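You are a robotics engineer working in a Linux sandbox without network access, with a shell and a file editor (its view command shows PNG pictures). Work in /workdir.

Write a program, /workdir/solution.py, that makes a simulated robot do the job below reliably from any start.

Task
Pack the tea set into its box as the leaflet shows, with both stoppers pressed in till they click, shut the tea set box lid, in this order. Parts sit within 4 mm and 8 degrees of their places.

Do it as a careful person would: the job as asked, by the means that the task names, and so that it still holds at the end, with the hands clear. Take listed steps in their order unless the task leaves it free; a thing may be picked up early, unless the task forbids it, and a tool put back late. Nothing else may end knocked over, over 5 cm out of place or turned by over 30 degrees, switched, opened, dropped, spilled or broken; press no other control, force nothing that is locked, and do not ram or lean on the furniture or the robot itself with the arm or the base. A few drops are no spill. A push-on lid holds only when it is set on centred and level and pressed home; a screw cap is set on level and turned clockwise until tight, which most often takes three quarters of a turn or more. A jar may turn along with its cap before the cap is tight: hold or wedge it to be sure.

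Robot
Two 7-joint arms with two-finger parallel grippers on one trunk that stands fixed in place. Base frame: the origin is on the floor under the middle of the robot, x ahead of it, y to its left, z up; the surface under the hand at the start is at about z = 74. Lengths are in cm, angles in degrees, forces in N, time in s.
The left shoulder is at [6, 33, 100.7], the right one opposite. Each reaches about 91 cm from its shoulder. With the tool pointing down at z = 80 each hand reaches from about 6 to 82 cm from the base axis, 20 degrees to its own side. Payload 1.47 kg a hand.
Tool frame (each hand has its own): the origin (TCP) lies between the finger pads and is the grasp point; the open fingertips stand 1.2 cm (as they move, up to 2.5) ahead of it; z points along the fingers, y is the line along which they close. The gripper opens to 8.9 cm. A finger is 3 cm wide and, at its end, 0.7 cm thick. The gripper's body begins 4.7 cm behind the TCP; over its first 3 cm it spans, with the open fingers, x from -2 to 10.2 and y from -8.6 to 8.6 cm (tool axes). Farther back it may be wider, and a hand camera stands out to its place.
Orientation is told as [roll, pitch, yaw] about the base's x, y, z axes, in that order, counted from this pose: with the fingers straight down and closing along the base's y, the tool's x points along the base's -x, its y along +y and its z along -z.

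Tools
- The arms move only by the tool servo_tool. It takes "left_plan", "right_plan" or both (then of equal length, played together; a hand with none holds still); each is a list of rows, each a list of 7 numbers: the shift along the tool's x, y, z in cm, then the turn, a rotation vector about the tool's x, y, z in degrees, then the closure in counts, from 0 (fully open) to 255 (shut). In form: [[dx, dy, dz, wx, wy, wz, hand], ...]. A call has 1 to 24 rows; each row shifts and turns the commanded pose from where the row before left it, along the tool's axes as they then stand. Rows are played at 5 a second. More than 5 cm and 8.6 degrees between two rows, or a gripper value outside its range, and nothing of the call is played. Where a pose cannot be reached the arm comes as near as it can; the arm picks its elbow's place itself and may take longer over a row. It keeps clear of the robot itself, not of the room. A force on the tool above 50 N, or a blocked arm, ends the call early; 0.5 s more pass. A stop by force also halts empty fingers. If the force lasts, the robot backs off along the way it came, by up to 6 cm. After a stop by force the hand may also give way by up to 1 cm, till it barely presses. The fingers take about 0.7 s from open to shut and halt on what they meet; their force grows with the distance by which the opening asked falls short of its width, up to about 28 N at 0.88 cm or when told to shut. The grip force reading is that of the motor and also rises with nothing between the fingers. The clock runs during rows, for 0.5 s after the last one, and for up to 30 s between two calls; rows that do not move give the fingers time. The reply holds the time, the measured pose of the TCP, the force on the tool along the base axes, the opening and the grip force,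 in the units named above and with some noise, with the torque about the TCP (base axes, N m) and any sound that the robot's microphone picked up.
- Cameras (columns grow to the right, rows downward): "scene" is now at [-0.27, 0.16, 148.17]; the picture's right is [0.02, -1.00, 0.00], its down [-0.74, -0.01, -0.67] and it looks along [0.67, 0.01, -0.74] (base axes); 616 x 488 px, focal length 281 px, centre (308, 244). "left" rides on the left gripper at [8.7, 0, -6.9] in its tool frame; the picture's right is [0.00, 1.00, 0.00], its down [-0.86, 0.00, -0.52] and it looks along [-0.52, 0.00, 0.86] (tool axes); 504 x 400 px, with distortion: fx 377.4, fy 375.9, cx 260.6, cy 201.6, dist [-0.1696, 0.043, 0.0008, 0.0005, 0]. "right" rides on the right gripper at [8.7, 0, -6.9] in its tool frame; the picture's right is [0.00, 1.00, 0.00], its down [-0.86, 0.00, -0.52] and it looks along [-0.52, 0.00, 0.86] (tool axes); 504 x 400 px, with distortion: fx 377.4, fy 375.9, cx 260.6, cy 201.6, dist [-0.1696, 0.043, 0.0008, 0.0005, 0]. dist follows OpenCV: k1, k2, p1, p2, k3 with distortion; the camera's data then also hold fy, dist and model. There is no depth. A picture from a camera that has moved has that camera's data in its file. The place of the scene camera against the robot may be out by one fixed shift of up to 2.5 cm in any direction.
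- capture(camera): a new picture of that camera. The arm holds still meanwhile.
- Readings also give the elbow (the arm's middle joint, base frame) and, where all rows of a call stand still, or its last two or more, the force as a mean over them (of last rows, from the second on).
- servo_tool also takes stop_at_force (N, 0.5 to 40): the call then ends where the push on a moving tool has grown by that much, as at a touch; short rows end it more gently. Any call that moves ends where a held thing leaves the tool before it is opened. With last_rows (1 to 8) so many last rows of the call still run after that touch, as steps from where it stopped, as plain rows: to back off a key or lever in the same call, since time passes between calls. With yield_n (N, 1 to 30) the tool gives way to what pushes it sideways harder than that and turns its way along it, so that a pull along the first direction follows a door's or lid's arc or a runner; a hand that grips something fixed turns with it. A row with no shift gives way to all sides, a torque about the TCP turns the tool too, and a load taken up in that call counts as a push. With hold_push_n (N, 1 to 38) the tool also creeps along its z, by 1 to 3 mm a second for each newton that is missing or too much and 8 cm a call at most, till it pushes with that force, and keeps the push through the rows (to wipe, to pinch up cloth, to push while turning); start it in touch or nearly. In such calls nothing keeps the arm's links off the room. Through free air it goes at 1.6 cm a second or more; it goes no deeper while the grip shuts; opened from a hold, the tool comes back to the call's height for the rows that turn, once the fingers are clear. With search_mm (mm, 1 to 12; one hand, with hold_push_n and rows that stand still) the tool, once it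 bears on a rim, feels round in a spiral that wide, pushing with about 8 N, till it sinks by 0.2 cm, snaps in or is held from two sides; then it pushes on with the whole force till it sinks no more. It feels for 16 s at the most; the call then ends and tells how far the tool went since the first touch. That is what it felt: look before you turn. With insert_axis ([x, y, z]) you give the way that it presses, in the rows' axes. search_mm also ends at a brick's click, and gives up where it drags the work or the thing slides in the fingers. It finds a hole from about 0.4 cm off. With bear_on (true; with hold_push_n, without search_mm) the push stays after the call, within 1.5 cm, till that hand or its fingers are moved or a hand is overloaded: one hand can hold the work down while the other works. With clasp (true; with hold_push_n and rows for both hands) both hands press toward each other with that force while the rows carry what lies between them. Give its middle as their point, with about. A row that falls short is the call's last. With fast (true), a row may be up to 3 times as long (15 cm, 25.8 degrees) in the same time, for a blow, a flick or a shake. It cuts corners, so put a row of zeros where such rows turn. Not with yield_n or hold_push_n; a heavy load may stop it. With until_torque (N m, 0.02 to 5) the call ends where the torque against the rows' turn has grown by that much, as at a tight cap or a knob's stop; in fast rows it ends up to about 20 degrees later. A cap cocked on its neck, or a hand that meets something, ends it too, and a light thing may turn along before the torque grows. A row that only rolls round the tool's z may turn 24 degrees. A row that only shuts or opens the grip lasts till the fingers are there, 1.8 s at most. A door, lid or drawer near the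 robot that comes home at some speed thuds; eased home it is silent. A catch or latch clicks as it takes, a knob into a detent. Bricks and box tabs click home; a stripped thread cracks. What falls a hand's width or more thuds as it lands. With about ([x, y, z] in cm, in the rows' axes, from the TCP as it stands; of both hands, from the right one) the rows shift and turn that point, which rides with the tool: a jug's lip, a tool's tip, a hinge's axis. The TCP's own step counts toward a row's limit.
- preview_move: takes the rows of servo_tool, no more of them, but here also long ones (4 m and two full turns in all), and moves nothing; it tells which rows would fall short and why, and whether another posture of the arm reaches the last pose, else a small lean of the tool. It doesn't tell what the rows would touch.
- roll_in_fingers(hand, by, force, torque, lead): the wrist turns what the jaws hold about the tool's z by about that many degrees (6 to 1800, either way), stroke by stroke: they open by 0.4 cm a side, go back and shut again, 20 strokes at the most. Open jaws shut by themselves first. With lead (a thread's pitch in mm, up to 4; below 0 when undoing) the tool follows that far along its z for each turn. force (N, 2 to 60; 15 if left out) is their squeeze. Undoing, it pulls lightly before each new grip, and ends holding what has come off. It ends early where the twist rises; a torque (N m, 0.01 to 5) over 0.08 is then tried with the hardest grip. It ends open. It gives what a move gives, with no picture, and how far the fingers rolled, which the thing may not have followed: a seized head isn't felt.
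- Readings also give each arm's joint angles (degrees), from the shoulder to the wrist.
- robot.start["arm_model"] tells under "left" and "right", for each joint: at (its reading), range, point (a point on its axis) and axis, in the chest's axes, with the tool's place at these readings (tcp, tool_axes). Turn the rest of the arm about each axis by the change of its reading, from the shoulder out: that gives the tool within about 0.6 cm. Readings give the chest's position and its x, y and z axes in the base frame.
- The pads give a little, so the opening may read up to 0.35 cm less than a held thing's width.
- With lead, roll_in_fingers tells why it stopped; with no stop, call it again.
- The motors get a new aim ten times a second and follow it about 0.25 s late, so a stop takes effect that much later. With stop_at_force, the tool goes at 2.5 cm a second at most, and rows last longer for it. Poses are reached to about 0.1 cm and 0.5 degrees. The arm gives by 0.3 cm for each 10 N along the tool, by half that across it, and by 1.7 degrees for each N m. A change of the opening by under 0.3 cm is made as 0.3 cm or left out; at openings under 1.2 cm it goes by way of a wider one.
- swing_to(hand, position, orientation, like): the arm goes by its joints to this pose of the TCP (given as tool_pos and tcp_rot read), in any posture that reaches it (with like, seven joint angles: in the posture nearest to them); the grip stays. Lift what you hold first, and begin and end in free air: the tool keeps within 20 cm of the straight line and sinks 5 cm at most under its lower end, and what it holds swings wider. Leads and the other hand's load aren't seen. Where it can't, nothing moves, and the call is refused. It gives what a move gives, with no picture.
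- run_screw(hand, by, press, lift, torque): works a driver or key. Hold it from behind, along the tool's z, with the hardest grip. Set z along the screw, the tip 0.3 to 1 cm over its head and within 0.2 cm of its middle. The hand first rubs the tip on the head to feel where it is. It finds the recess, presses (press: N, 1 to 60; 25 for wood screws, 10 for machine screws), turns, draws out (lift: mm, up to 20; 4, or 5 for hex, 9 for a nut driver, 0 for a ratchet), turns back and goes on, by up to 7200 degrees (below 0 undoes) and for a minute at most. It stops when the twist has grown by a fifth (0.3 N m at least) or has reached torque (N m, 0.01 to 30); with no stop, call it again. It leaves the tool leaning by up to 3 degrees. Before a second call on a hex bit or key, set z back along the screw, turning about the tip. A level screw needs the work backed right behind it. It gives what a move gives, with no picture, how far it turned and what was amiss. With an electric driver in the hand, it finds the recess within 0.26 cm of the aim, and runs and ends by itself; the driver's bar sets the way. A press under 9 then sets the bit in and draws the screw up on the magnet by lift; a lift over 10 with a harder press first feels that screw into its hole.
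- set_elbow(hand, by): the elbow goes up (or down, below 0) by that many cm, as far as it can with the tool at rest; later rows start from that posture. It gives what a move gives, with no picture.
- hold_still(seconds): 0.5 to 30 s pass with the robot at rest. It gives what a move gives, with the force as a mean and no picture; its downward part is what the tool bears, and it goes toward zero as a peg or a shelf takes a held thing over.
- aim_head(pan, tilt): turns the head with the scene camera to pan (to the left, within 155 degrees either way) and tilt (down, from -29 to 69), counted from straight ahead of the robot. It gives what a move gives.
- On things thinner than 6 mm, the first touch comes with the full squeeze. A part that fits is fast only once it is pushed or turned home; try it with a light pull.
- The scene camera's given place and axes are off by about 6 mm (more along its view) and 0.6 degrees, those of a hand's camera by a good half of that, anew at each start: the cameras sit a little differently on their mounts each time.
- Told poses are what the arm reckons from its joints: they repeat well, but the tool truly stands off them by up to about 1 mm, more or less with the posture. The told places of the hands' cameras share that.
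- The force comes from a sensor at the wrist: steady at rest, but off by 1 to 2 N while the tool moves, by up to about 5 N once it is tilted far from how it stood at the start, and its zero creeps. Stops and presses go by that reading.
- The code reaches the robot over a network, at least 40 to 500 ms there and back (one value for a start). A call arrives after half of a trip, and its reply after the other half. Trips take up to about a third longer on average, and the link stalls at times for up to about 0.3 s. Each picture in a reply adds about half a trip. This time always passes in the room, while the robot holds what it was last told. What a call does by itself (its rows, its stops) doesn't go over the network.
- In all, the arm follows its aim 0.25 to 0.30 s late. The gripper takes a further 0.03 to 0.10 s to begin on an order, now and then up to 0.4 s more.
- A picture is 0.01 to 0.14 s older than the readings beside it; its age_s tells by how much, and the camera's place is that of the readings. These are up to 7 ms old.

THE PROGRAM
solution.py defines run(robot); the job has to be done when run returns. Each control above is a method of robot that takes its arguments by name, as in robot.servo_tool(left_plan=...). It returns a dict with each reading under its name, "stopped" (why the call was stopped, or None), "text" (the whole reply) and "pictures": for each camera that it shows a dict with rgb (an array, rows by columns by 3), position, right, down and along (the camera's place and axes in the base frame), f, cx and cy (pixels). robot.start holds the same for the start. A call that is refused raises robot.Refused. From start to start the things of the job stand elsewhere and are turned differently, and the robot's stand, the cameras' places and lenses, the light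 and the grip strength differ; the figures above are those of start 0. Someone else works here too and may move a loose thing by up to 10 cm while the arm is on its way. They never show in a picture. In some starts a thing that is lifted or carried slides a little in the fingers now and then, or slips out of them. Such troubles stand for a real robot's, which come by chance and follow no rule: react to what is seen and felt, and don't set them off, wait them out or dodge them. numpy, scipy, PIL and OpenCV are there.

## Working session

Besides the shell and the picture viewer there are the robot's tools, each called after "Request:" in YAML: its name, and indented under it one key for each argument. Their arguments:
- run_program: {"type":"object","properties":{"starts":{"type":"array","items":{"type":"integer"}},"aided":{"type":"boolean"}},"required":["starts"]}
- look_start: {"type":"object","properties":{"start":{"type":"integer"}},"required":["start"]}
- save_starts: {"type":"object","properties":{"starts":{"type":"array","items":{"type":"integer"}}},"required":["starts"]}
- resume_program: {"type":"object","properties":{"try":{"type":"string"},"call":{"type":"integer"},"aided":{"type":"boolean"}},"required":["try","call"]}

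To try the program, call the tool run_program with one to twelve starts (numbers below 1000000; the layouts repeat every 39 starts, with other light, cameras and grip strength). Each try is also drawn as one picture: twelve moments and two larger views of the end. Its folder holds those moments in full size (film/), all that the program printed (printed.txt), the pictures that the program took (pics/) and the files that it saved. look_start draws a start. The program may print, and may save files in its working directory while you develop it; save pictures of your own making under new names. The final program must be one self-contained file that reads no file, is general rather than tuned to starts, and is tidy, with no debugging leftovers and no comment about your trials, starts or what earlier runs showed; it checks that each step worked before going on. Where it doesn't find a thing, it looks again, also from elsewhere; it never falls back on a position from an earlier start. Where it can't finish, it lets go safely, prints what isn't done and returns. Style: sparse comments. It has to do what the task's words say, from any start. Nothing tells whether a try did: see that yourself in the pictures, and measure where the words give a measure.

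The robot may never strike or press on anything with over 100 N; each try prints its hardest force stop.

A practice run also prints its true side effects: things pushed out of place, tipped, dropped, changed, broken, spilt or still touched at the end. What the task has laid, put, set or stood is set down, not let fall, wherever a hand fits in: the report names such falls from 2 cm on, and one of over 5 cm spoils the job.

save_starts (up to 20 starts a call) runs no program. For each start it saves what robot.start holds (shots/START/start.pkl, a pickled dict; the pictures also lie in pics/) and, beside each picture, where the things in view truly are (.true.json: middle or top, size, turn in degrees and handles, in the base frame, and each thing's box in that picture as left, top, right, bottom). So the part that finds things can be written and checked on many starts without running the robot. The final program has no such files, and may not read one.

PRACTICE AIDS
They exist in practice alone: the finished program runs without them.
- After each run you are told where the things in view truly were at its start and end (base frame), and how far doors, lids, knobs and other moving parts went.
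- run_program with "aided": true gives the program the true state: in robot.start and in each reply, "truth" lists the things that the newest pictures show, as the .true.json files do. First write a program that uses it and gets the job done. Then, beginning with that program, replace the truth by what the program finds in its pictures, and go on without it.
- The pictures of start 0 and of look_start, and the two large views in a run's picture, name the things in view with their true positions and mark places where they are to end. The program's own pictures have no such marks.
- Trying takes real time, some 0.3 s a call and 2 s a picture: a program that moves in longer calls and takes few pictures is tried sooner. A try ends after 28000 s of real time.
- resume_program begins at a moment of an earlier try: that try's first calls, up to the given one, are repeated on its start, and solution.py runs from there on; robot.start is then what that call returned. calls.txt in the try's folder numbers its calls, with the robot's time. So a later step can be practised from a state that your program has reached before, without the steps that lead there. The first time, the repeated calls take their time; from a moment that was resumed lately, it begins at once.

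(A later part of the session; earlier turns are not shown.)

```bash
cd /workdir; cat src/f_plan.py
```

```text
# ---------------------------------------------------------------- planning

HOVER, TAB_GAPE = 4.0, 4.8
TILTS = np.array([0, 12, 24, 36, 48, 60, -12.0])
TRUNK = np.array([(x, y, z, 8) for x, y in ((6, 33), (6, -33), (2, 0)) for z in (78, 88, 98)], float)


def hand_balls(opening, load):
    """The hand with what it holds, and with the leeway that each of its pieces needs."""
    balls = np.r_[finger_balls(opening), BODY_BALLS]
    balls[:, 3] += np.clip(0.12 * (-1 - balls[:, 2]), 0, 1)
    return np.r_[balls, np.c_[apply(load.pose, load.kind.hull), np.full(len(load.kind.hull), 0.05)]] if load else balls


def grip_state(kind, pose, heading, tilt):
    """Tool states at which the pads bear on the part at the height of its contact."""
    s, c = np.abs(sin(tilt)) + 1e-6, cos(tilt)
    h = np.maximum(kind.contact - kind.tips, 1.2 * s)
    x = np.minimum(h / (2 * s) - 1.5, 0) * np.sign(tilt)
    z = tip_ahead(kind.width) - np.where(h < 3 * s, h / 2, h - 1.5 * s) / c
    states = np.c_[np.zeros((len(tilt), 3)), heading, tilt]
    R = tool_frame(states)
    return shifted(states, apply(pose, (0, 0, kind.contact)) - R[:, :3, 0] * x[:, None] - R[:, :3, 2] * z[:, None])


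@dataclass
class Way:
    """How one arm takes a part and where it brings it."""
    cost: float
    arm: Arm
    take: np.ndarray
    put: np.ndarray
    short: float                # how far over its place the part has to be let go


@dataclass
class LidMove:
    """A pinch on the sides of the lid's tab, about which the lid pivots as it is led."""
    cost: float
    arm: Arm
    stance: np.ndarray          # heading against the box, and the tab's place across the pad
    angles: np.ndarray
    tilts: np.ndarray
    shy: float = 0              # by how much the fingers stay back, after they touched the lid

    def state(self, box, angle):
        order = np.argsort(self.angles)
        options = np.array([[*self.stance, np.interp(angle, self.angles[order], self.tilts[order])]])
        return self.arm.chain.unwound(backed_off(pinch_states(box, angle, options)[0], self.shy))

    def reversed(self):
        return replace(self, angles=self.angles[::-1], tilts=self.tilts[::-1])


def pinch_states(box, angle, options):
    states = np.c_[np.zeros((len(options), 3)), yaw_of(box) + options[:, 0], options[:, 2]]
    R = tool_frame(states)
    return shifted(states, apply(lid_frame(box, angle), TAB) - R[:, :3, 0] * options[:, 1:2]
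                   - R[:, :3, 2] * (tip_ahead(TAB_WIDTH) - 0.5))


def lazy_path(length, passable, budget):
    """A short path from node 0 to node 1, for which only so many edges are tried."""
    length, known = length + 0.8, {}
    while len(known) < budget:
        before, path = dijkstra(length, indices=0, return_predecessors=True)[1], [1]
        while path[0] > 0:
            path.insert(0, int(before[path[0]]))
        if path[0] < 0:
            break
        for i, j in itertools.pairwise(path):
            if (i, j) not in known:
                known[i, j] = passable(i, j)
            if not known[i, j]:
                for node in (i, j):
                    longer = length[node] > 0.7 * length[i, j]
                    length[node, longer] += 0.05
                    length[longer, node] += 0.05
                length[i, j] = np.inf
                break
        else:
            return path
    return None


@contextmanager
def moved(part, pose):
    was, part.pose = part.pose, pose
    try:
        yield
    finally:
        part.pose = was


class Planner:
    def __init__(self, world, arms):
        self.world, self.arms = world, arms
        self.parked = {arm: arm.balls(arm.posture_at(arm.home)) for arm in arms}
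        self.holds = {}         # the arms that hold the lid, with the room they take up
        self.setbacks = []      # (arm, state) at which something went wrong
        self.random = np.random.default_rng(0)

    def robot_balls(self, arm):
        return np.vstack([TRUNK] + [taken for other, taken in {**self.parked, **self.holds}.items() if other is not arm])

    def hand_room(self, arm, poses, opening, load, ignore=None):
        balls = hand_balls(opening, load)
        return self.world.gaps(apply(poses, balls[:, :3]), balls[:, 3], self.robot_balls(arm), ignore)

    def link_room(self, arm, joints):
        return self.world.gaps(*arm.chain.balls(joints), self.robot_balls(arm)[len(TRUNK):]) - 1

    def room(self, arm, states, opening, load=None, ignore=None, least=0.0):
        """The clearance at each state, negative where it collides or is out of reach."""
        gap = self.hand_room(arm, tool_frame(states), opening, load, ignore)
        free = np.flatnonzero(gap > least)
        if len(free):
            joints, reached = arm.chain.solve(states[free])
            gap[free] = np.where(reached, np.minimum(gap[free], self.link_room(arm, joints)), -1)
        return gap

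    def route(self, arm, goal):
        """Postures from where the arm is to the goal, with a free swing from each to the next."""
        ends = np.array([arm.state, arm.chain.unwound(goal)])
        stops = [arm.posture, arm.posture_at(ends[1])]

        def clearance(joints, poses):
            return np.minimum(self.hand_room(arm, poses, arm.opening, arm.load), self.link_room(arm, joints))

        end_poses = np.array([stop[1] for stop in stops])
        slack = clearance(np.array([stop[0] for stop in stops]), end_poses) - 0.15

        def needed(poses):
            away = norm(((poses[:, None] - end_poses) * [4, 4, 4, 1]).reshape(len(poses), 2, 16))
            return np.minimum((slack + 0.15 * away).min(1), 1.5)

        def free(a, b):
            joints, poses = arm.chain.sweep(a, b)
            path = poses[:, :3, 3]
            return (norm(path - np.linspace(path[0], path[-1], len(path))).max() < 17
                    and path[:, 2].min() > min(path[0, 2], path[-1, 2]) - 4
                    and (clearance(joints, poses) > needed(poses)).all())

        if free(*stops):
            return stops[1:]
        lid = cuboid(lid_frame(self.world.box, self.world.angle), (-HALF_X - 5, HALF_X + 5), (-9, 2 * HALF_Y + 4), (0, LID_DEPTH))
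        for count, shyness in ((150, 0.1), (300, 0.03), (0, 0), (500, 0)):
            states = np.vstack([self.waypoints(ends, count, arm.load is not None), *arm.trail[-12:] * (arm.load is None)])
            states = states[self.room(arm, states, arm.opening, arm.load) > needed(tool_frame(states))]
            nodes = stops + list(zip(arm.chain.solve(states)[0], tool_frame(states)) if len(states) else ())
            joints, places = np.array([node[0] for node in nodes]), np.r_[ends, states][:, :3]
            length = np.abs(joints[:, None] - joints).max(2) + 0.02 * norm(places[:, None] - places)
            length += 20 * ~np.array([in_sight(place, places, [lid]) for place in places])
            # A load is carried low, where a slip does least harm.
            height = np.maximum(places[:, 2] - ends[0, 2] - 1, 0) * shyness * (arm.load is not None)
            if path := lazy_path(length * (1 + height[:, None] + height), lambda i, j: free(nodes[i], nodes[j]), 300 + count):
                return [nodes[k] for k in path[1:]]
        raise Mishap('no free way for the hand')

    def waypoints(self, ends, count, level):
        share = self.random.random((count, 1))
        turned = np.clip(share + self.random.normal(0, 0.6, (count, 1)), 0, 1)
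        nodes = ends[0] + np.c_[share, share, share, turned, turned] * (ends[1] - ends[0])
        noise = self.random.normal(size=(count, 5)) * self.random.choice([3, 8, 18], (count, 1))
        noise[:, 2] = np.abs(noise[:, 2]) * self.random.choice([0.2, 1.3], count)
        nodes += noise * [1, 1, 1, 2, 0 if level else 1]
        near = [move for end in ends for d in (1.5, 3, 5, 9, 15, 24, 34) for move in (shifted(end, UP * d), backed_off(end, d))]
        return np.r_[nodes[nodes[:, 0] > 24], near]

    def misgivings(self, arm, states):
        return 3 * sum(norm((states - state) * [1, 1, 1, 0.1, 0.15]) < 3.5 for other, state in self.setbacks if other is arm)

    def grips(self, arm, part, pose, may_drop):
        """For each heading and tilt: the tool state, its cost, and how far it has to stay above."""
        kind = part.kind
        options = grid(list(kind.askew), TILTS)
        states = arm.chain.unwound(grip_state(kind, pose, yaw_of(pose) + options[:, 0], options[:, 1]))
        cost, short = np.zeros((2, len(states)))
        for height in (HOVER, 2.5, 1.2, 0.6, 0.3, 0):
            alive = np.flatnonzero(np.isfinite(cost) & (short == 0))
            if len(alive):
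                gap = self.room(arm, shifted(states[alive], UP * height), kind.gape, ignore=part)
                stop = (gap <= 0.08) & (height < 0.5) & may_drop
                short[alive[stop]] = height + 0.3
                cost[alive] += np.where(stop | (gap > 0.08), -0.3 * np.clip(gap, 0, 1.5), np.inf)
        wrist = norm(backed_off(states, 24.7)[:, :3] - arm.chain.shoulder)
        twist = np.abs(states[:, 3] - arm.chain.azimuth(states))
        cost += (0.025 * np.abs(options[:, 1]) + 2 * short + 0.08 * np.maximum(wrist - 58, 0)
                 + 0.02 * np.maximum(twist - 130, 0))
        cost += self.misgivings(arm, states)
        shape = (-1, len(TILTS))
        return states.reshape(*shape, 5), cost.reshape(shape), short.reshape(shape)

    def way(self, part, target, arms):
        """The best way to bring the part to the target pose in one grip, or None."""
        kind, ways = part.kind, []
        askew = np.array(list(kind.askew))
        mismatch = np.where(wrap(askew[:, None] - askew, kind.period or 15) == 0, 0, np.inf)
        for arm in arms:
            takes, taking, shy = self.grips(arm, part, part.pose, not self.world.on_table(part.at))
            if np.isfinite(taking).any():
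                puts, putting, short = self.grips(arm, part, target, kind not in STOPPERS)
                away = np.abs(takes - arm.state)
                taking += 0.002 * away[..., 3] + 0.3 * (away[..., 3:].max(-1) > 8) + 0.4 * (norm(arm.state - arm.home) < 5)
                cost = taking[:, None] + putting + mismatch[..., None] + 0.003 * np.abs(takes[:, None, :, 3] - puts[..., 3])
                a, b, t = np.unravel_index(cost.argmin(), cost.shape)
                if np.isfinite(cost[a, b, t]):
                    take, put = shifted(takes[a, t], UP * shy[a, t]), shifted(puts[b, t], UP * shy[a, t])
                    ways.append(Way(cost[a, b, t], arm, take, put, max(short[b, t] - shy[a, t], 0)))
        return min(ways, key=lambda way: way.cost, default=None)

    def taking_cost(self, part, arms):
        return min(self.grips(arm, part, part.pose, False)[1].min() for arm in arms)

    def staging(self, part, arms, seat):
        """A place on the table to which these arms can bring the part, and from which it can be packed."""
        world = self.world
        takers = [arm for arm in arms if self.taking_cost(part, [arm]) < np.inf]
        for spot, turn in itertools.product(world.free_spots(part) if takers else (), range(0, part.kind.period or 1, 45)):
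            target = frame(spot, yaw_of(world.box) + turn)
            if all(norm(state[:2] - spot[:2]) > 4 for _, state in self.setbacks) and self.way(part, target, takers):
                with self.supposing(LID_OPEN, {}), moved(part, target):
                    if self.way(part, world.seat_pose(seat), self.arms):
                        return target
        return None

    def towing(self, part, arms):
        """For a scoop that lies across the reach: an arm, and the states in which its fingertips tow one end round."""
        options = []
        for end, sense, arm in itertools.product((1, -1), (1, -1), arms if part.kind is SCOOP else ()):
            poses = np.array([part.pose @ frame((-5 * end, 0, 0), sense * a) @ frame((5 * end, 0, 0)) for a in range(0, 56, 5)])
            gaps = self.world.gaps(apply(poses, grid(np.linspace(-4.5, 4.5, 5), [0], [2.5])), np.full(5, 1.2), TRUNK, part)
            poses, costs = poses[np.minimum.accumulate(gaps) > 0], []
            for pose in poses:
                with moved(part, pose):
                    costs.append(min(self.taking_cost(part, [arm]), 5))
            for last in range(2, len(poses)):
                if costs[last] < 5 and (states := self.towing_states(part, arm, poses[:last + 1], 4 * end)) is not None:
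                    cost = np.mean(costs[last - 1:last + 2]) + 0.1 * last + self.misgivings(arm, states[1])
                    options.append((cost, arm, states))
        return min(options, key=lambda option: option[0])[1:] if options else None

    def towing_states(self, part, arm, poses, along):
        """States that lower a corner of the shut fingers into the scoop's trough and follow it, or None."""
        tilts = np.arange(14, 49, 2)
        corners = np.r_[apply(poses[0], [(along, 0, HOVER)]), apply(poses, [(along, 0, 0.4)])[:, 0]]
        for swivel in (0, 20, -20, 40, -40):
            states = np.c_[np.zeros((len(tilts), 3)), 0 * tilts + bearing(part.at - arm.chain.shoulder) + swivel, tilts]
            R = tool_frame(states)
            centring = np.clip(1.1 / np.tan(np.radians(2 * tilts)), 0, 0.8)[:, None] * np.cross(UP, R[:, :3, 1])
            states = np.array([shifted(states, corner - centring - apply(R, [(-1.5, 0, tip_ahead(0))])[:, 0]) for corner in corners])
            free = self.room(arm, states.reshape(-1, 5), 0, ignore=part).reshape(len(corners), -1) > 0.1
            choice = np.where(free, np.abs(tilts - 34), np.inf).argmin(1)
            if free.any(1).all() and np.abs(np.diff(tilts[choice])).max() < 7:
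                return states[np.arange(len(corners)), choice]
        return None

    @contextmanager
    def supposing(self, angle, holds):
        before = self.world.angle, self.holds
        self.world.angle, self.holds = angle, holds
        try:
            yield
        finally:
            self.world.angle, self.holds = before

    def lid_move(self, arms, start, end):
        """The best way for one of these arms to lead the lid from one angle to another, or None."""
        tilts, angles = np.arange(-20, 91, 4), np.linspace(start, end, 10)
        options, change = grid((90, -90), (-1.2, -0.95, -0.5, 0, 0.5, 0.95), tilts), np.abs(tilts[:, None] - tilts)
        moves = []
        for arm in arms:
            history, costs = [], options[:, 1].reshape(-1, len(tilts))**4
            for angle in angles:
                states = arm.chain.unwound(pinch_states(self.world.box, angle, options))
                with self.supposing(angle, {}):
                    gap = self.room(arm, states, TAB_GAPE)
                    if angle in (start, end):
                        gap[self.room(arm, backed_off(states, HOVER), TAB_GAPE) < 0.1] = -1
                reach = np.maximum(norm(backed_off(states, 24.7)[:, :3] - arm.chain.shoulder) - 58, 0)
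                here = 0.015 * reach - 0.3 * np.minimum(gap, 0.5) + self.misgivings(arm, states)
                here = np.where(gap > 0.12, here, np.inf).reshape(costs.shape)
                total = costs[:, None, :] + np.where(change < 13, 0.003 * change**2, np.inf)
                history.append(total.argmin(2))
                costs = total.min(2) + here
            if np.isfinite(costs).any():
                row, column = np.unravel_index(costs.argmin(), costs.shape)
                columns = [column]
                for choice in history[:0:-1]:
                    columns.insert(0, choice[row, columns[0]])
                moves.append(LidMove(costs.min(), arm, options[row * len(tilts), :2], angles, tilts[columns]))
        return min(moves, key=lambda move: move.cost, default=None)

    def lid_moves(self, arms, end):
        """Moves after which one of these arms has the lid at this angle; it may change hands where it is poised."""
        start = self.world.angle
        if direct := self.lid_move(arms, start, end):
            return [direct]
        relay = [self.lid_move(self.arms, start, LID_POISED), self.lid_move(arms, LID_POISED, end)]
        return relay if all(relay) else []

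    def lowerings(self):
        """Ways to get the lid out of the way: its moves, the angle, and the arms that stay busy with it."""
        for arms, angle in [(self.arms, LID_POISED)] + [([arm], angle) for arm in self.arms for angle in (20, 45)]:
            if moves := self.lid_moves(arms, angle):
                arm = moves[-1].arm
                holds = {arm: arm.balls(arm.posture_at(moves[-1].state(self.world.box, angle)))}
                yield moves, angle, {} if angle == LID_POISED else holds
```

```bash
cd /workdir; sed -n 1,330p src/g_job.py
```

```text
# ---------------------------------------------------------------- the job

RESETTINGS = 2      # how often a part that does not sit well is put in anew


class Packer:
    def __init__(self, robot):
        self.robot, self.world = robot, World()
        self.arms = [Arm(robot, side) for side in SIDES]
        self.planner = Planner(self.world, self.arms)
        self.head_error, self.origins, self.resettings, self.lowering = np.zeros(3), {}, Counter(), []

    def free_arms(self):
        return [arm for arm in self.arms if arm not in self.planner.holds]

    # Moving and looking

    def go(self, arm, goal, opening=None):
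        opening = arm.opening if opening is None else opening
        arm.grip(min(opening, arm.opening))
        for posture in self.planner.route(arm, goal):
            stopped = arm.swing(posture)
            if stopped or norm(arm.pose[:3, 3] - posture[1][:3, 3]) > 1.5:
                raise Mishap(f'the {arm.side} hand did not arrive: {stopped}')
        arm.grip(opening)

    def park(self, arm):
        if norm(arm.state[:3] - arm.home[:3]) > 3:
            self.go(arm, arm.home)

    def travel(self, arm, goal, opening=None):
        for other in self.free_arms():
            if other is not arm:
                self.park(other)
        self.go(arm, goal, opening)

    def look(self, arm):
        view = arm.look()
        view.solids = self.world.solids()
        for holder, balls in self.planner.holds.items():
            if holder is not arm:
                view.cover_balls(balls[:, :3], balls[:, 3] - 1.5)
        return view

    def viewpoints(self, arm, targets, distance):
        """Free states, at random, from which the hand's camera looks at the targets."""
        random = self.planner.random
        states = np.c_[np.zeros((len(targets), 3)), random.uniform(-180, 180, len(targets)),
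                       random.choice([0, 15, 31, 31, 45, 60, 75], len(targets))]
        camera = tool_frame(states) @ CAMERA
        states = arm.chain.unwound(shifted(states, targets - distance * camera[:, :3, 2] - camera[:, :3, 3]))
        states = states[(states[:, 2] > TABLE + 11) & (np.abs(states[:, 3] - arm.chain.azimuth(states)) < 150)]
        return states[self.planner.room(arm, states, OPEN, least=3) > 3] if len(states) else states

    def imagine(self, arm, state):
        return arm.wide_view.but(pose=tool_frame(state) @ CAMERA, solids=self.world.solids())

    def look_from_head(self):
        picture = self.robot.capture(camera='scene')['pictures']['scene']
        scene = View(picture, np.median(View(picture).tone[..., :2], (0, 1)))
        scene.pose = frame(self.head_error) @ scene.told
        return scene

    def spot_box(self):
        """Find the open box with the head's camera, which is turned if it has to be."""
        for aim in (None, (0, 45), (25, 45), (-25, 45), (0, 30)):
            if aim:
                self.robot.aim_head(pan=aim[0], tilt=aim[1])
            scene = self.look_from_head()
            box, match = find_box(scene)
            if match > 0.75:
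                return scene, box
        raise Mishap('the open box was not found')

    def prepare(self):
        for arm in self.arms[::-1]:
            arm.swing(arm.posture_at(arm.home))
            arm.wide_view = arm.look()
        scene, box = self.spot_box()
        self.world.box = box
        self.world.furnish(scene)
        views = []
        for arm in self.arms:
            views += self.calibrate(arm)
            self.head_error = self.world.box[:3, 3] - box[:3, 3]
            scene.pose = frame(self.head_error) @ scene.told
            self.world.furnish(scene)
        for view in views:
            view.solids = self.world.solids()
            self.world.note(view)

    def calibrate(self, arm):
        """Look at the box from several sides, to find both it and how the camera sits on the hand."""
        world, views, boxes, headings = self.world, [], [], []
        for distance in (36, 21, 33, 21, 30, 36):
            targets = apply(world.box, self.planner.random.uniform((-9, -8, FOAM), (9, 3, FOAM), (400, 3)))
            edges = apply(world.box, BOX_EDGES[::8, 0])

            def merit(state):
                new = min((abs(wrap(state[3] - other)) for other in headings), default=0)
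                return np.sqrt(self.imagine(arm, state).shows(edges).mean()) * (60 + new) - 0.3 * abs(state[4] - 20)

            state = max(self.viewpoints(arm, targets, distance), key=merit, default=None)
            if state is None:
                continue
            self.travel(arm, state, OPEN)
            view = self.look(arm)
            box, agree = find_pockets(view, world.box, 1.2 if views else 4.5)
            if agree > 0.4:
                world.box = box
                views.append(view)
                boxes.append(box)
                headings.append(state[3])
            if len(views) == 4:
                break
        if len(views) < 2:
            raise Mishap(f'the {arm.side} camera could not make out the box')
        arm.eye, world.box = fit_mount(views, boxes)
        around = apply(world.box, outline(rectangle(-23, 23, -16, 11, 0), 1, True)[:, 0])
        tints = np.vstack([view.sample(view.project(around[view.shows(around)]))[:, :2] for view in views])
        arm.balance = np.nanmedian(tints, 0)
        for view in views:
            view.tone[..., :2] -= arm.balance
        return views

    def survey(self, enough, passes=1):
        """Look over the table till enough() holds or nothing is left to see."""
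        world = self.world
        for _ in range(20):
            doubtful = [part.at for part in world.loose() if not part.sure and world.missing()[part.kind]]
            wanted = np.vstack([world.cells[(world.seen < passes) & world.on_table(world.cells, 2)][::3], *doubtful * 60])
            if enough() or not len(wanted):
                break
            options = []
            for arm in self.free_arms():
                targets = self.planner.random.choice(wanted, 450)
                for state in self.viewpoints(arm, targets, 35 if passes == 1 else 27)[:90]:
                    effort = 150 + norm((state - arm.state) * [1, 1, 1, 0.2, 0.4]) + 0.7 * abs(state[4] - 31)
                    gain = world.in_view(self.imagine(arm, state), wanted).sum()
                    options.append((gain / effort, arm, state))
            merit, arm, state = max(options, key=lambda option: option[0], default=(0, None, None))
            if merit == 0:
                break
            self.travel(arm, state, OPEN)
            world.note(self.look(arm))
        return enough()

    def refit_box(self, view, load=None):
        covered = view.covered.copy()
        for part in self.world.parts + [load] * bool(load):
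            view.paint(apply(part.pose, part.kind.hull), covered, grow=3)
        box, agree = fit(view.but(covered=covered), lambda T: foam_edges(view, T), self.world.box,
                         (0.3, 0.3, 0.05, 0, 0, 0.3), (0.5, 0.25, 0.12), brighter_outside=True)
        if agree > 0.5:
            self.world.set_box(box)
        return agree > 0.5

    # Taking and putting

    def reach_for(self, part, target):
        """Bring a hand over the part and look at it from there. Gives the way to move it."""
        for looks in range(4):
            way = self.planner.way(part, target, self.free_arms())
            if way is None:
                raise Mishap(f'no grip for the {part.kind.name}')
            hover = shifted(way.take, UP * HOVER)
            near = norm((way.arm.state - hover) * [1, 1, 1, 0.06, 0.06]) < 1.5
            if not (near and looks):
                self.travel(way.arm, hover, part.kind.gape)
            if near and looks:
                return way
            self.inspect(self.look(way.arm), part)
        raise Mishap(f'the {part.kind.name} does not stay put')

    def inspect(self, view, part):
        kind = part.kind
        if not self.world.on_table(part.at):
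            part.pose, agree = fit_part(view, kind, part.pose, (0.5, 0.5, 0.3, 6, 6, 5 * bool(kind.period)),
                                        (0.5, 0.25, 0.12), marks=True)
            return
        sightings = judge(view, [(other, part.pose) for other in KINDS if other.colour == kind.colour])
        if sightings:
            part.weight = 0
            self.world.update(part, view, sightings)
        if not any(one.kind is kind and one.score > 0.35 for one in sightings):
            self.world.forget(part, 14)
            self.world.note(view)
        if part.kind is not kind or part not in self.world.parts:
            raise Mishap(f'the {kind.name} is not where it was seen')

    def take(self, part, way):
        arm, kind, world = way.arm, part.kind, self.world
        arm.align(shifted(way.take, UP * 3))
        if arm.line(way.take, 0.5, stop_at_force=6) and arm.state[2] > way.take[2] + 0.3:
            self.give_way(arm, way.take, f'the fingers met something at the {kind.name}')
        arm.grip(max(kind.width - 1.0, 0))
        width = float(arm.read('opening'))
        if not kind.width - 0.6 < width < kind.width + 0.5:
            if width < arm.opening + 0.2:
                world.mirages.append((part.kind, part.at))
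            world.forget(part, 14)
            arm.grip(kind.gape)
            self.give_way(arm, way.take, f'the fingers missed the {kind.name}')
        tool = arm.pose
        across = (part.at - tool[:3, 3]) @ tool[:3, 1] * tool[:3, 1]
        turn = wrap(arm.state[3] - yaw_of(part.pose), 180) if kind is SCOOP else 0
        arm.load = Part(kind, inverse(tool) @ frame(-across) @ part.pose @ frame(turn=turn))
        world.parts.remove(part)
        self.origins[arm] = part, way
        if stopped := arm.line(shifted(way.take, UP * HOVER), 1.0):
            raise Mishap(f'lifting the {kind.name} was stopped: {stopped}')

    def give_way(self, arm, state, reason):
        self.planner.setbacks.append((arm, state))
        arm.line(shifted(arm.state, UP * (state[2] + HOVER - arm.state[2])))
        raise Mishap(reason)

    def sight_load(self, arm, jolted):
        """Measure how the held part sits in the fingers. Gives the picture and the part's pose."""
        view, tool, load = self.look(arm), arm.pose, arm.load
        kind, width = load.kind, float(arm.read('opening'))
        if not arm.holds_load():
            raise Mishap(f'the {kind.name} slipped out of the fingers')
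        tip = tip_ahead(width)
        fingers = [cuboid(tool, (-1.55, 1.55), y, (tip - 5, tip + 0.05))
                   for y in ((width / 2, width / 2 + 1.3), (-width / 2 - 1.3, -width / 2))]
        close, pose = view.but(covered=0 * view.covered, solids=fingers), tool @ load.pose
        pads, turn = frame(apply(pose, UP * kind.contact), arm.state[3]), bool(kind.period)
        firm = fit_part(close, kind, pose, (0.08, 0.05, 0.05, 0.3, 1 + 2 * jolted, 2 * turn), (0.3, 0.15, 0.1), True, pads)
        slid = fit_part(close, kind, pose, (0.5, 0.1, 0.5, 1, 5, 4 * turn), (1.0, 0.5, 0.2, 0.1), True, pads)
        pose, agree = slid if slid[1] > firm[1] + 0.15 else firm
        if agree > 0.4:
            load.pose = inverse(tool) @ pose
        return view, Part(kind, tool @ load.pose)

    def aim(self, arm, target, heading):
        """The state at which the held part stands upright at the target."""
        held, period = arm.load.pose, arm.load.kind.period
        state = np.array([0, 0, 0, heading, np.degrees(np.arctan2(held[0, 2], -held[2, 2]))])
        if period:
            state[3] += wrap(yaw_of(target) - yaw_of(tool_frame(state) @ held), period)
        return shifted(state, target[:3, 3] - (tool_frame(state) @ held)[:3, 3])

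    def put(self, way, seat):
        """Lower the held part into its seat, feeling past any rim that it meets."""
        arm, world, kind = way.arm, self.world, seat.kind
        arm.sounds, nudge = '', np.zeros(3)
        for attempt in range(5):
            self.refit_box(*self.sight_load(arm, attempt > 0))
            target = world.seat_pose(seat)
            if seat.host:
                host = next(part for part in world.parts if part.kind is seat.host)
                target[:2, 3] = apply(host.pose, seat.at)[:2]
            goal = shifted(self.aim(arm, target, way.put[3]), nudge)
            goal[2] = max(goal[2], way.put[2] + way.short - (0.1 if way.short else 1))
            depth = 1.0 if seat.host else FOAM - seat.at[2]
            if stopped := arm.align(shifted(goal, UP * (depth + 0.5 - way.short))):
                raise Mishap(f'lowering the {kind.name} was stopped: {stopped}')
            away = self.feel_down(arm, shifted(goal, UP * (0.5 if kind in STOPPERS else 0.2)), apply(target, UP * depth))
            if away is not None:
                nudge += 0.16 * away
            elif self.press_home(arm, goal):
                part = Part(kind, target, seat=seat)
                self.release(arm, part)
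                return part
            arm.line(shifted(goal, UP * HOVER), 1.0)
        self.give_way(arm, goal, f'the {kind.name} does not go into its place')

    def feel_down(self, arm, goal, mouth):
        """Go down to the goal. If the load bears on a rim on the way, gives the way off that rim."""
        free = arm.wrench(mouth)
        if arm.line(goal, 0.25, stop_at_force=3.5):
            arm.line(shifted(arm.state, -0.25 * UP))
        force, torque = arm.wrench(mouth) - free
        if arm.state[2] < goal[2] + 0.2 and force[2] < 1 + 0.7 * norm(force[:2]):
            return None
        away = force * [1, 1, 0] + np.cross(torque, UP) / arm.load.kind.extent
        return away / max(norm(away), 0.3)

    def press_home(self, arm, goal):
        if arm.load.kind not in STOPPERS:
            arm.line(goal, 0.25, stop_at_force=2)
            return True
        for force in (13, 19, 25):
            if 'snap' not in arm.sounds:
                arm.line(shifted(goal, -UP * force / 8), 0.15, stop_at_force=force)
        return 'snap' in arm.sounds

    def release(self, arm, part):
        arm.grip(arm.load.kind.gape)
        arm.load = None
        self.world.parts.append(part)
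        arm.line(shifted(arm.state, UP * HOVER), 1.0)

    def sits_well(self, view, part):
        """Measure a packed part, and tell whether it is as the leaflet shows."""
        kind, world = part.kind, self.world
        self.refit_box(view)
        view = view.but(solids=view.solids + [cuboid(world.box, (-HALF_X, HALF_X), (-HALF_Y, HALF_Y), (0, FOAM))])
        if len(kind.marks):
            turned, clarity = turn_of(view, kind, part.pose)
            part.pose = turned if clarity > 0.15 else part.pose
        part.pose, agree = fit_part(view, kind, part.pose, (0.3, 0.3, 0.12, 2, 2, 4 * bool(kind.period)),
                                    (0.5, 0.25, 0.12), marks=True)
        off = inverse(world.seat_pose(part.seat)) @ part.pose
        return (agree > 0.4 and norm(off[:3, 3]) < 0.4 and lean_of(off) < (1.5 if kind is SCOOP else 5)
                and abs(wrap(yaw_of(off), kind.period or 1)) < 6)

    def carry(self, way):
        try:
            self.go(way.arm, shifted(way.put, UP * HOVER))
        except Mishap:
            if way.arm.holds_load():
                self.planner.setbacks.append((way.arm, way.put))
            raise

    def pack(self, part, seat):
        way = self.reach_for(part, self.world.seat_pose(seat))
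        self.take(part, way)
        self.carry(way)
        part = self.put(way, seat)
        if not self.sits_well(self.look(way.arm), part) and part.kind not in STOPPERS:
            self.resettings[seat] += 1
            if self.resettings[seat] <= RESETTINGS:
                part.seat, part.trust = None, 1.0
                raise Mishap(f'the {part.kind.name} does not sit well')

    def stage(self, part, seat):
```

```bash
cd /workdir; sed -n 330,580p src/g_job.py; cat dev/trace.py; cat dev/ed.py; cat dev/build.sh
```

```text
    def stage(self, part, seat):
        """Move the part to a place on the table from which it can be packed."""
        target = self.planner.staging(part, self.free_arms(), seat)
        if target is None:
            return self.tow(part)
        way = self.reach_for(part, target)
        self.take(part, way)
        self.carry(way)
        self.set_down(way.arm, part, way.put)
        return True

    def tow(self, part):
        """Turn a scoop that cannot be gripped as it lies."""
        for looks in range(2):
            plan = self.planner.towing(part, self.free_arms())
            if plan is None:
                return False
            arm, states = plan
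            if not looks or norm((arm.state - states[0]) * [1, 1, 1, 0.2, 0.2]) > 1:
                self.travel(arm, states[0], 0)
            if not looks:
                self.inspect(self.look(arm), part)
        touched = arm.line(states[1], 0.4, stop_at_force=2)
        lift = arm.state[2] + 0.1 - states[1, 2] if touched else 0
        if lift > 1.0 or arm.follow(tool_frame(shifted(states[1:], UP * lift)), stop_at_force=6):
            self.planner.setbacks.append((arm, states[1]))
        arm.line(shifted(arm.state, UP * 3))
        self.world.forget(part, 14)
        return True

    def set_down(self, arm, part, goal):
        arm.line(shifted(goal, UP * 1.5), 1.0)
        arm.line(goal, 0.25, stop_at_force=3)
        pose = arm.pose @ arm.load.pose
        part.pose = frame([*pose[:2, 3], TABLE], yaw_of(pose) if part.kind.period else 0)
        part.weight = part.turn_weight = 0
        part.trust = 1.0
        self.release(arm, part)
        self.world.note(self.look(arm))

    # The lid

    def check_lid(self):
        for arm in self.arms:
            self.park(arm)
        self.world.angle, self.world.lid_in_doubt = find_lid(self.look_from_head(), self.world.box), False

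    def take_lid(self, move):
        arm, world, move.shy = move.arm, self.world, 0
        self.travel(arm, backed_off(move.state(world.box, world.angle), HOVER), TAB_GAPE)
        self.refit_box(self.look(arm))
        state = move.state(world.box, world.angle)
        arm.align(backed_off(state, 2.5))
        if arm.line(state, 0.5, stop_at_force=3):
            move.shy = min(norm((arm.state - state)[:3]) + 0.2, 0.7)
            arm.line(move.state(world.box, world.angle), 0.5, stop_at_force=3)
        if norm((arm.state - state)[:3]) < 0.9:
            arm.grip(TAB_WIDTH - 0.4)
        if abs(arm.read('opening') - TAB_WIDTH) > 0.2:
            self.planner.setbacks.append((arm, state))
            self.lose_lid(arm, 'the fingers missed the tab of the lid')

    def swing_lid(self, move):
        world, arm, end = self.world, move.arm, move.angles[-1]
        angles = np.linspace(world.angle, np.clip(end, 4, LID_OPEN - 2), 2 + int(abs(end - world.angle) / 4))[1:]
        stopped = arm.follow(tool_frame([move.state(world.box, angle) for angle in angles]))
        world.angle = end
        if stopped or abs(arm.read('opening') - TAB_WIDTH) > 0.2:
            self.lose_lid(arm, f'the lid got away from the hand: {stopped}')
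        self.planner.holds = {arm: arm.balls(arm.posture)}
        if end == 0:
            arm.follow(tool_frame([move.state(world.box, angle) for angle in np.linspace(3.6, -1.6, 22)]), stop_at_force=3)
            if arm.state[2] > move.state(world.box, 2.8)[2]:
                self.lose_lid(arm, 'something keeps the lid from shutting')

    def lose_lid(self, arm, reason):
        self.world.lid_in_doubt = True
        self.let_lid_go(arm)
        raise Mishap(reason)

    def let_lid_go(self, arm):
        arm.grip(TAB_GAPE)
        self.planner.holds = {}
        arm.line(backed_off(arm.state, HOVER), 1.0)

    def lead_lid(self, moves):
        """Play the moves; the hand keeps hold where the lid would not stand by itself."""
        for move in moves:
            if move.arm not in self.planner.holds:
                self.take_lid(move)
            self.swing_lid(move)
            if move.angles[-1] in (0, LID_POISED, LID_OPEN):
                self.let_lid_go(move.arm)

    @contextmanager
    def lid_lowered(self, moves):
        self.lead_lid(moves)
        self.lowering = moves
        yield
        self.raise_lid()

    def raise_lid(self):
        if self.lowering:
            for arm in self.free_arms():
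                self.attempt(self.park, arm)
            moves, self.lowering = self.lowering, []
            self.lead_lid([move.reversed() for move in moves[::-1]])

    def seat_for(self, part):
        return next((seat for seat in self.world.empty_seats() if seat.kind is part.kind), None)

    def clear_behind_lid(self, wanted):
        """Lower the lid and fetch what stands behind it."""
        planner, world = self.planner, self.world
        blocked = [part for part in world.loose() if part is wanted
                   or (part.sure and self.seat_for(part) and planner.taking_cost(part, self.arms) == np.inf)]
        options = []
        for moves, angle, holds in planner.lowerings():
            with planner.supposing(angle, holds):
                costs = {part: planner.taking_cost(part, self.free_arms()) for part in blocked}
                if (planner.staging(wanted, self.free_arms(), self.seat_for(wanted)) is not None
                        or planner.towing(wanted, self.free_arms())):
                    effort = sum(min(cost, 5) for cost in costs.values()) + sum(move.cost + 2 for move in moves)
                    options.append((effort + 4 * (not holds), moves, costs))
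        if options:
            _, moves, costs = min(options, key=lambda option: option[0])
            with self.lid_lowered(moves):
                for part in sorted(blocked, key=costs.get):
                    if part in world.parts:
                        self.stage(part, self.seat_for(part))
        return bool(options)

    def bring_lid_to(self, angle):
        self.raise_lid()
        if self.world.lid_in_doubt:
            self.check_lid()
        if abs(self.world.angle - angle) > 6:
            moves = self.planner.lid_moves(self.arms, angle)
            if not moves:
                raise Mishap('no grip on the lid')
            self.lead_lid(moves)
            self.check_lid()
            if self.world.angle != angle:
                raise Mishap('the lid did not stay where it was led')

    # The whole

    def find(self, kind):
        """Loose parts of this kind; looks for them if none is known."""
        world = self.world

        def known():
            return any(part.sure for part in world.loose(kind))

        if not self.survey(known):
            lowest = {tuple(holds): moves for moves, _, holds in list(self.planner.lowerings())[::-1] if holds}
            for moves in sorted(lowest.values(), key=len):
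                if not known():
                    with self.lid_lowered(moves):
                        self.survey(known)
        if not self.survey(known, 2):
            world.seen[:] = 0
            self.survey(known)
        return [part for part in world.loose(kind) if part.sure] or world.loose(kind)

    def fill(self, seat):
        parts = self.find(seat.kind)
        if not parts:
            raise Mishap(f'no {seat.kind.name} was found')
        parts = [part for part in parts if not self.world.on_table(part.at)] or parts
        ways = {part: way for part in parts if (way := self.planner.way(part, self.world.seat_pose(seat), self.arms))}
        if ways:
            self.pack(min(ways, key=lambda part: ways[part].cost), seat)
        elif not any(self.stage(part, seat) or self.clear_behind_lid(part) for part in parts):
            raise Mishap(f'the {seat.kind.name} cannot be reached')

    def recover(self, arm):
        """Empty the hand: set its part back where it was taken, or look for one that has slipped out."""
        if arm.load is None:
            return
        part, way = self.origins[arm]
        if arm.holds_load():
            with suppress(Mishap):
                self.go(arm, shifted(way.take, UP * HOVER))
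                return self.set_down(arm, part, way.take)
        if arm.holds_load():
            arm.line(shifted(arm.state, UP * (way.take[2] - arm.state[2])), 0.5, stop_at_force=3)
            return self.release(arm, replace(part, pose=arm.pose @ arm.load.pose))
        lost, arm.load = replace(part, pose=arm.pose @ arm.load.pose), None
        arm.line(shifted(arm.state, UP * 5))
        self.seek(lost)

    def seek(self, lost):
        world = self.world
        world.forget(lost, 20)
        for k in range(4):
            options = [(arm, state) for arm in self.free_arms() for state in self.viewpoints(arm, np.tile([*lost.at[:2], TABLE + 2], (200, 1)), 30 - 4 * k) if state[4] < 35]
            if options:
                arm, state = options[len(options) * k // 4]
                self.travel(arm, state, OPEN)
                world.note(self.look(arm))

    def attempt(self, step, *arguments):
        """Whether the step went through. If not, the hands are emptied."""
        try:
            step(*arguments)
        except (Mishap, self.robot.Refused) as mishap:
            print(f'Setback: {mishap}')
            for arm in self.arms:
                with suppress(Mishap, self.robot.Refused):
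                    self.recover(arm)
            return False
        return True

    def work(self):
        world, tries = self.world, Counter()
        if not any(self.attempt(self.prepare) for _ in range(2)):
            return
        self.attempt(self.survey, lambda: not world.missing())
        while seat := next((seat for seat in world.empty_seats() if tries[seat] < 8 and world.ready_for(seat)), None):
            tries[seat] += 1
            if self.attempt(self.bring_lid_to, LID_OPEN):
                self.attempt(self.fill, seat)
        for _ in range(0 if world.empty_seats() else 5):
            self.attempt(self.bring_lid_to, 0)

    def finish(self):
        """Let go of everything, take the hands away and tell what is not done."""
        for arm in self.arms:
            self.attempt(self.recover, arm)
        self.attempt(self.raise_lid)
        for arm in self.arms:
            self.attempt(self.park, arm)
        undone = [f'the {seat.kind.name} is not packed' for seat in self.world.empty_seats()]
        undone += [f'the {seat.kind.name} may not sit right' for seat, count in self.resettings.items() if count > RESETTINGS]
        undone += ['the lid is not shut'] * bool(self.world.angle or self.world.lid_in_doubt)
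        print('Not done: ' + '; '.join(undone) if undone else 'The tea set is packed and the lid is shut.')


def run(robot):
    packer = Packer(robot)
    try:
        packer.work()
    finally:
        packer.finish()


# ---- development tracing
import pickle, traceback, sys, time
_LOG, _PICS, _TXT = [], [], []
np.set_printoptions(precision=2, suppress=True, linewidth=200)
def _say(*a): _TXT.append(' '.join(str(x) for x in a))
def _elbow(h, out):
    a = copy.copy(next(a for a in _P.arms if a.side == h)); a.reading = out
    return np.round(out[h + '_elbow'] - a.chain.forward(a.chain.solve(a.state[None])[0])[2][0, 3]).astype(int)
class _Robot:
    def __init__(s, r): s.r, s.start, s.Refused, s.n, s.clock, s.truth = r, r.start, r.Refused, 0, 0, []
    def __getattr__(s, name):
        def call(**k):
            out = getattr(s.r, name)(**k); s.n += 1; s.clock = out.get('clock', s.clock)
            who = [f.name for f in traceback.extract_stack()[:-1] if f.name not in ('w', '<module>', 'run', 'work', 'play', 'follow', '_run0') and 'solution' in f.filename][-4:]
            if len(_PICS) >= _LIMIT['pics']: raise _Abort
            if name == 'capture':
                p = dict(out['pictures'][k['camera']]); p['rgb'] = cv2.imencode('.png', p['rgb'])[1]
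                arm = next((a for a in _P.arms if a.side == k['camera']), None); s.truth = out.get('truth', [])
                _PICS.append(dict(n=s.n, who=who, pic=p, side=k['camera'], truth=s.truth, tool=arm and arm.pose, opening=arm and float(arm.read('opening')), eye=arm and arm.eye.copy(), balance=arm and arm.balance.copy(),
                                  box=_P.world.box.copy(), angle=_P.world.angle, load=arm and arm.load and (arm.load.kind.name, arm.load.pose.copy()), parts=[(q.kind.name, q.pose.copy(), q.seat and SEATS.index(q.seat)) for q in _P.world.parts]))
                _say(s.n, 'PIC', len(_PICS) - 1, k['camera'], '>'.join(who))
            else:
                h = k.get('hand') or ('left' if 'left_plan' in k else 'right')
                heard = [l for l in out['text'].splitlines() if l.startswith('heard')]
                _say(s.n, '%.0f' % s.clock, h[0], '>'.join(who), len(k.get(h + '_plan', [])), np.array(out[h + '_tool_pos']), np.array(out[h + '_tcp_rot']), 'F', np.array(out[h + '_wrist_force']), 'o', out[h + '_opening'], out[h + '_grip_force'], 'J', np.round(out[h + '_joint angles']).astype(int), 'M', np.array(out[h + '_moment']), *heard, (out['stopped'] or '')[:90])
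            return out
        return call
def _wrap(name):
    f = globals()[name]
    def w(view, *a, **k):
        r = f(view, *a, **k)
        caller = sys._getframe(1).f_code.co_name
        if caller not in ('settle', 'fit_part', 'judge', 'find_pockets'):
            T0 = a[1] if name != 'find_pockets' else a[0]; B = k.get('axes', a[5] if len(a) > 5 else None); B = T0 if B is None else B
            _say('   ', caller, getattr(a[0], 'name', 'box'), 'agree %.2f' % r[1], 'd', twist(inverse(B) @ r[0] @ inverse(T0) @ B)[:3], 'rot', B[:3, :3].T @ Rotation.from_matrix(r[0][:3, :3] @ T0[:3, :3].T).as_rotvec(degrees=True))
        return r
    globals()[name] = w
for _n in ('fit', 'fit_part', 'find_pockets'): _wrap(_n)
_judge = judge
def judge(view, guesses):
    o = _judge(view, guesses)
    if sys._getframe(1).f_code.co_name == 'inspect': _say('    judge', [(v.kind.name, round(float(v.score), 2), round(float(v.shown), 2), (v.pose - guesses[0][1])[:2, 3].round(2).tolist()) for v in o])
    return o
_print = print
class _Abort(BaseException): pass
_LIMIT = dict(pics=150, prints=10)
_NP = [0]
def print(*a):
    _say('!!', *a); _print('[%d]' % _P.robot.n, *a); _NP[0] += 1
    if _NP[0] == _LIMIT['prints']: _LIMIT['pics'] = 0; raise _Abort
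def _true(part):
    tr = _P.robot.truth; box = [t for t in tr if t['name'] == 'tea set box']; key = part.kind.name.split()[-1]
    ts = [t for t in tr if t['name'].endswith(key)]
    if not ts: return None
    t = min(ts, key=lambda t: norm(np.array(t['centre']) - apply(part.pose, (0, 0, part.kind.height / 2))))
    ref = _P.world.seat_pose(part.seat) if part.seat else part.pose
    be = np.r_[np.array(box[0]['centre'][:2]) - _P.world.box[:2, 3], 0] if box else np.zeros(3)
    d = (np.array(t['centre']) - be * bool(part.seat) - apply(ref, (-0.75 * (part.kind is POT), 0, part.kind.height / 2))) @ ref[:3, :3]
    return None if norm(d) > 3 else ('true', d.round(2).tolist(), 'yaw', round(wrap(t['yaw'] - yaw_of(ref), part.kind.period or 1e-9)), 'tilt', t.get('tilt'), 'box', be[:2].round(2).tolist())
def _meth(cls, name, show):
    f = getattr(cls, name)
    def w(self, *a, **k):
        r = f(self, *a, **k); _say('  ##', name, show(self, a, r)); return r
    setattr(cls, name, w)
_meth(Packer, 'calibrate', lambda s, a, r: (a[0].eye, a[0].balance, s.world.box[:3, 3], round(yaw_of(s.world.box), 2)))
_meth(World, 'note', lambda s, a, r: 'missing ' + ','.join(k.name for k in s.missing().elements()) + ' | extra ' + ','.join(k.name for k in (Counter(p.kind for p in s.parts) - Counter(q.kind for q in SEATS)).elements()))
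_meth(Packer, 'reach_for', lambda s, a, r: (a[0].kind.name, a[0].at, round(yaw_of(a[0].pose)), r.arm.side, r.take, r.put, r.short, _true(a[0])))
_meth(Packer, 'feel_down', lambda s, a, r: (r, round(a[0].state[2] - a[1][2], 2)))
_meth(Packer, 'check_lid', lambda s, a, r: s.world.angle)
_meth(Packer, 'seek', lambda s, a, r: (a[0].kind.name, a[0].at, [(t['name'], t['centre'], t.get('tilt')) for t in s.robot.truth if t.get('tilt', 0) > 3 or norm(np.array(t['centre'][:2]) - a[0].at[:2]) < 6]))
_meth(Packer, 'sits_well', lambda s, a, r: (a[1].kind.name, bool(r), twist(inverse(s.world.seat_pose(a[1].seat)) @ a[1].pose), _true(a[1])))
_Packer = Packer
def Packer(robot):
    global _P
    _P = _Packer(robot); return _P
_run0 = run
def run(robot):
    t0 = time.process_time()
    try: _run0(_Robot(robot))
    except _Abort: _print('aborted')
    except Exception: _print(traceback.format_exc()[-350:]); _say(traceback.format_exc())
    finally:
        open('trace.txt', 'w').write('\n'.join(_TXT)); pickle.dump(_PICS, open('pics.pkl', 'wb'))
        np.savez_compressed('map.npz', seen=_P.world.seen, bare=_P.world.bare, clutter=_P.world.clutter)
        _print('calls', _P.robot.n, 'pics', len(_PICS), 'cpu %.0f' % (time.process_time() - t0))
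def sub(f,a,b,n=1):
    f='/workdir/'+f; s=open(f).read(); assert s.count(a)>=1,(f,a); open(f,'w').write(s.replace(a,b,n))
def cut(f,a,b,new):
    f='/workdir/'+f; s=open(f).read(); i=s.index(a); j=s.index(b,i+1) if b else len(s); open(f,'w').write(s[:i]+new+s[j:])
A,B,C,D,E,F,G,T='src/a_models.py src/b_arm.py src/c_vision.py src/d_scene.py src/e_world.py src/f_plan.py src/g_job.py dev/trace.py'.split()
#!/bin/sh
cd /workdir; cat src/*.py > solution.py; [ "$1" = final ] || cat dev/trace.py >> solution.py; python3 -c "import ast;ast.parse(open('solution.py').read())"
```

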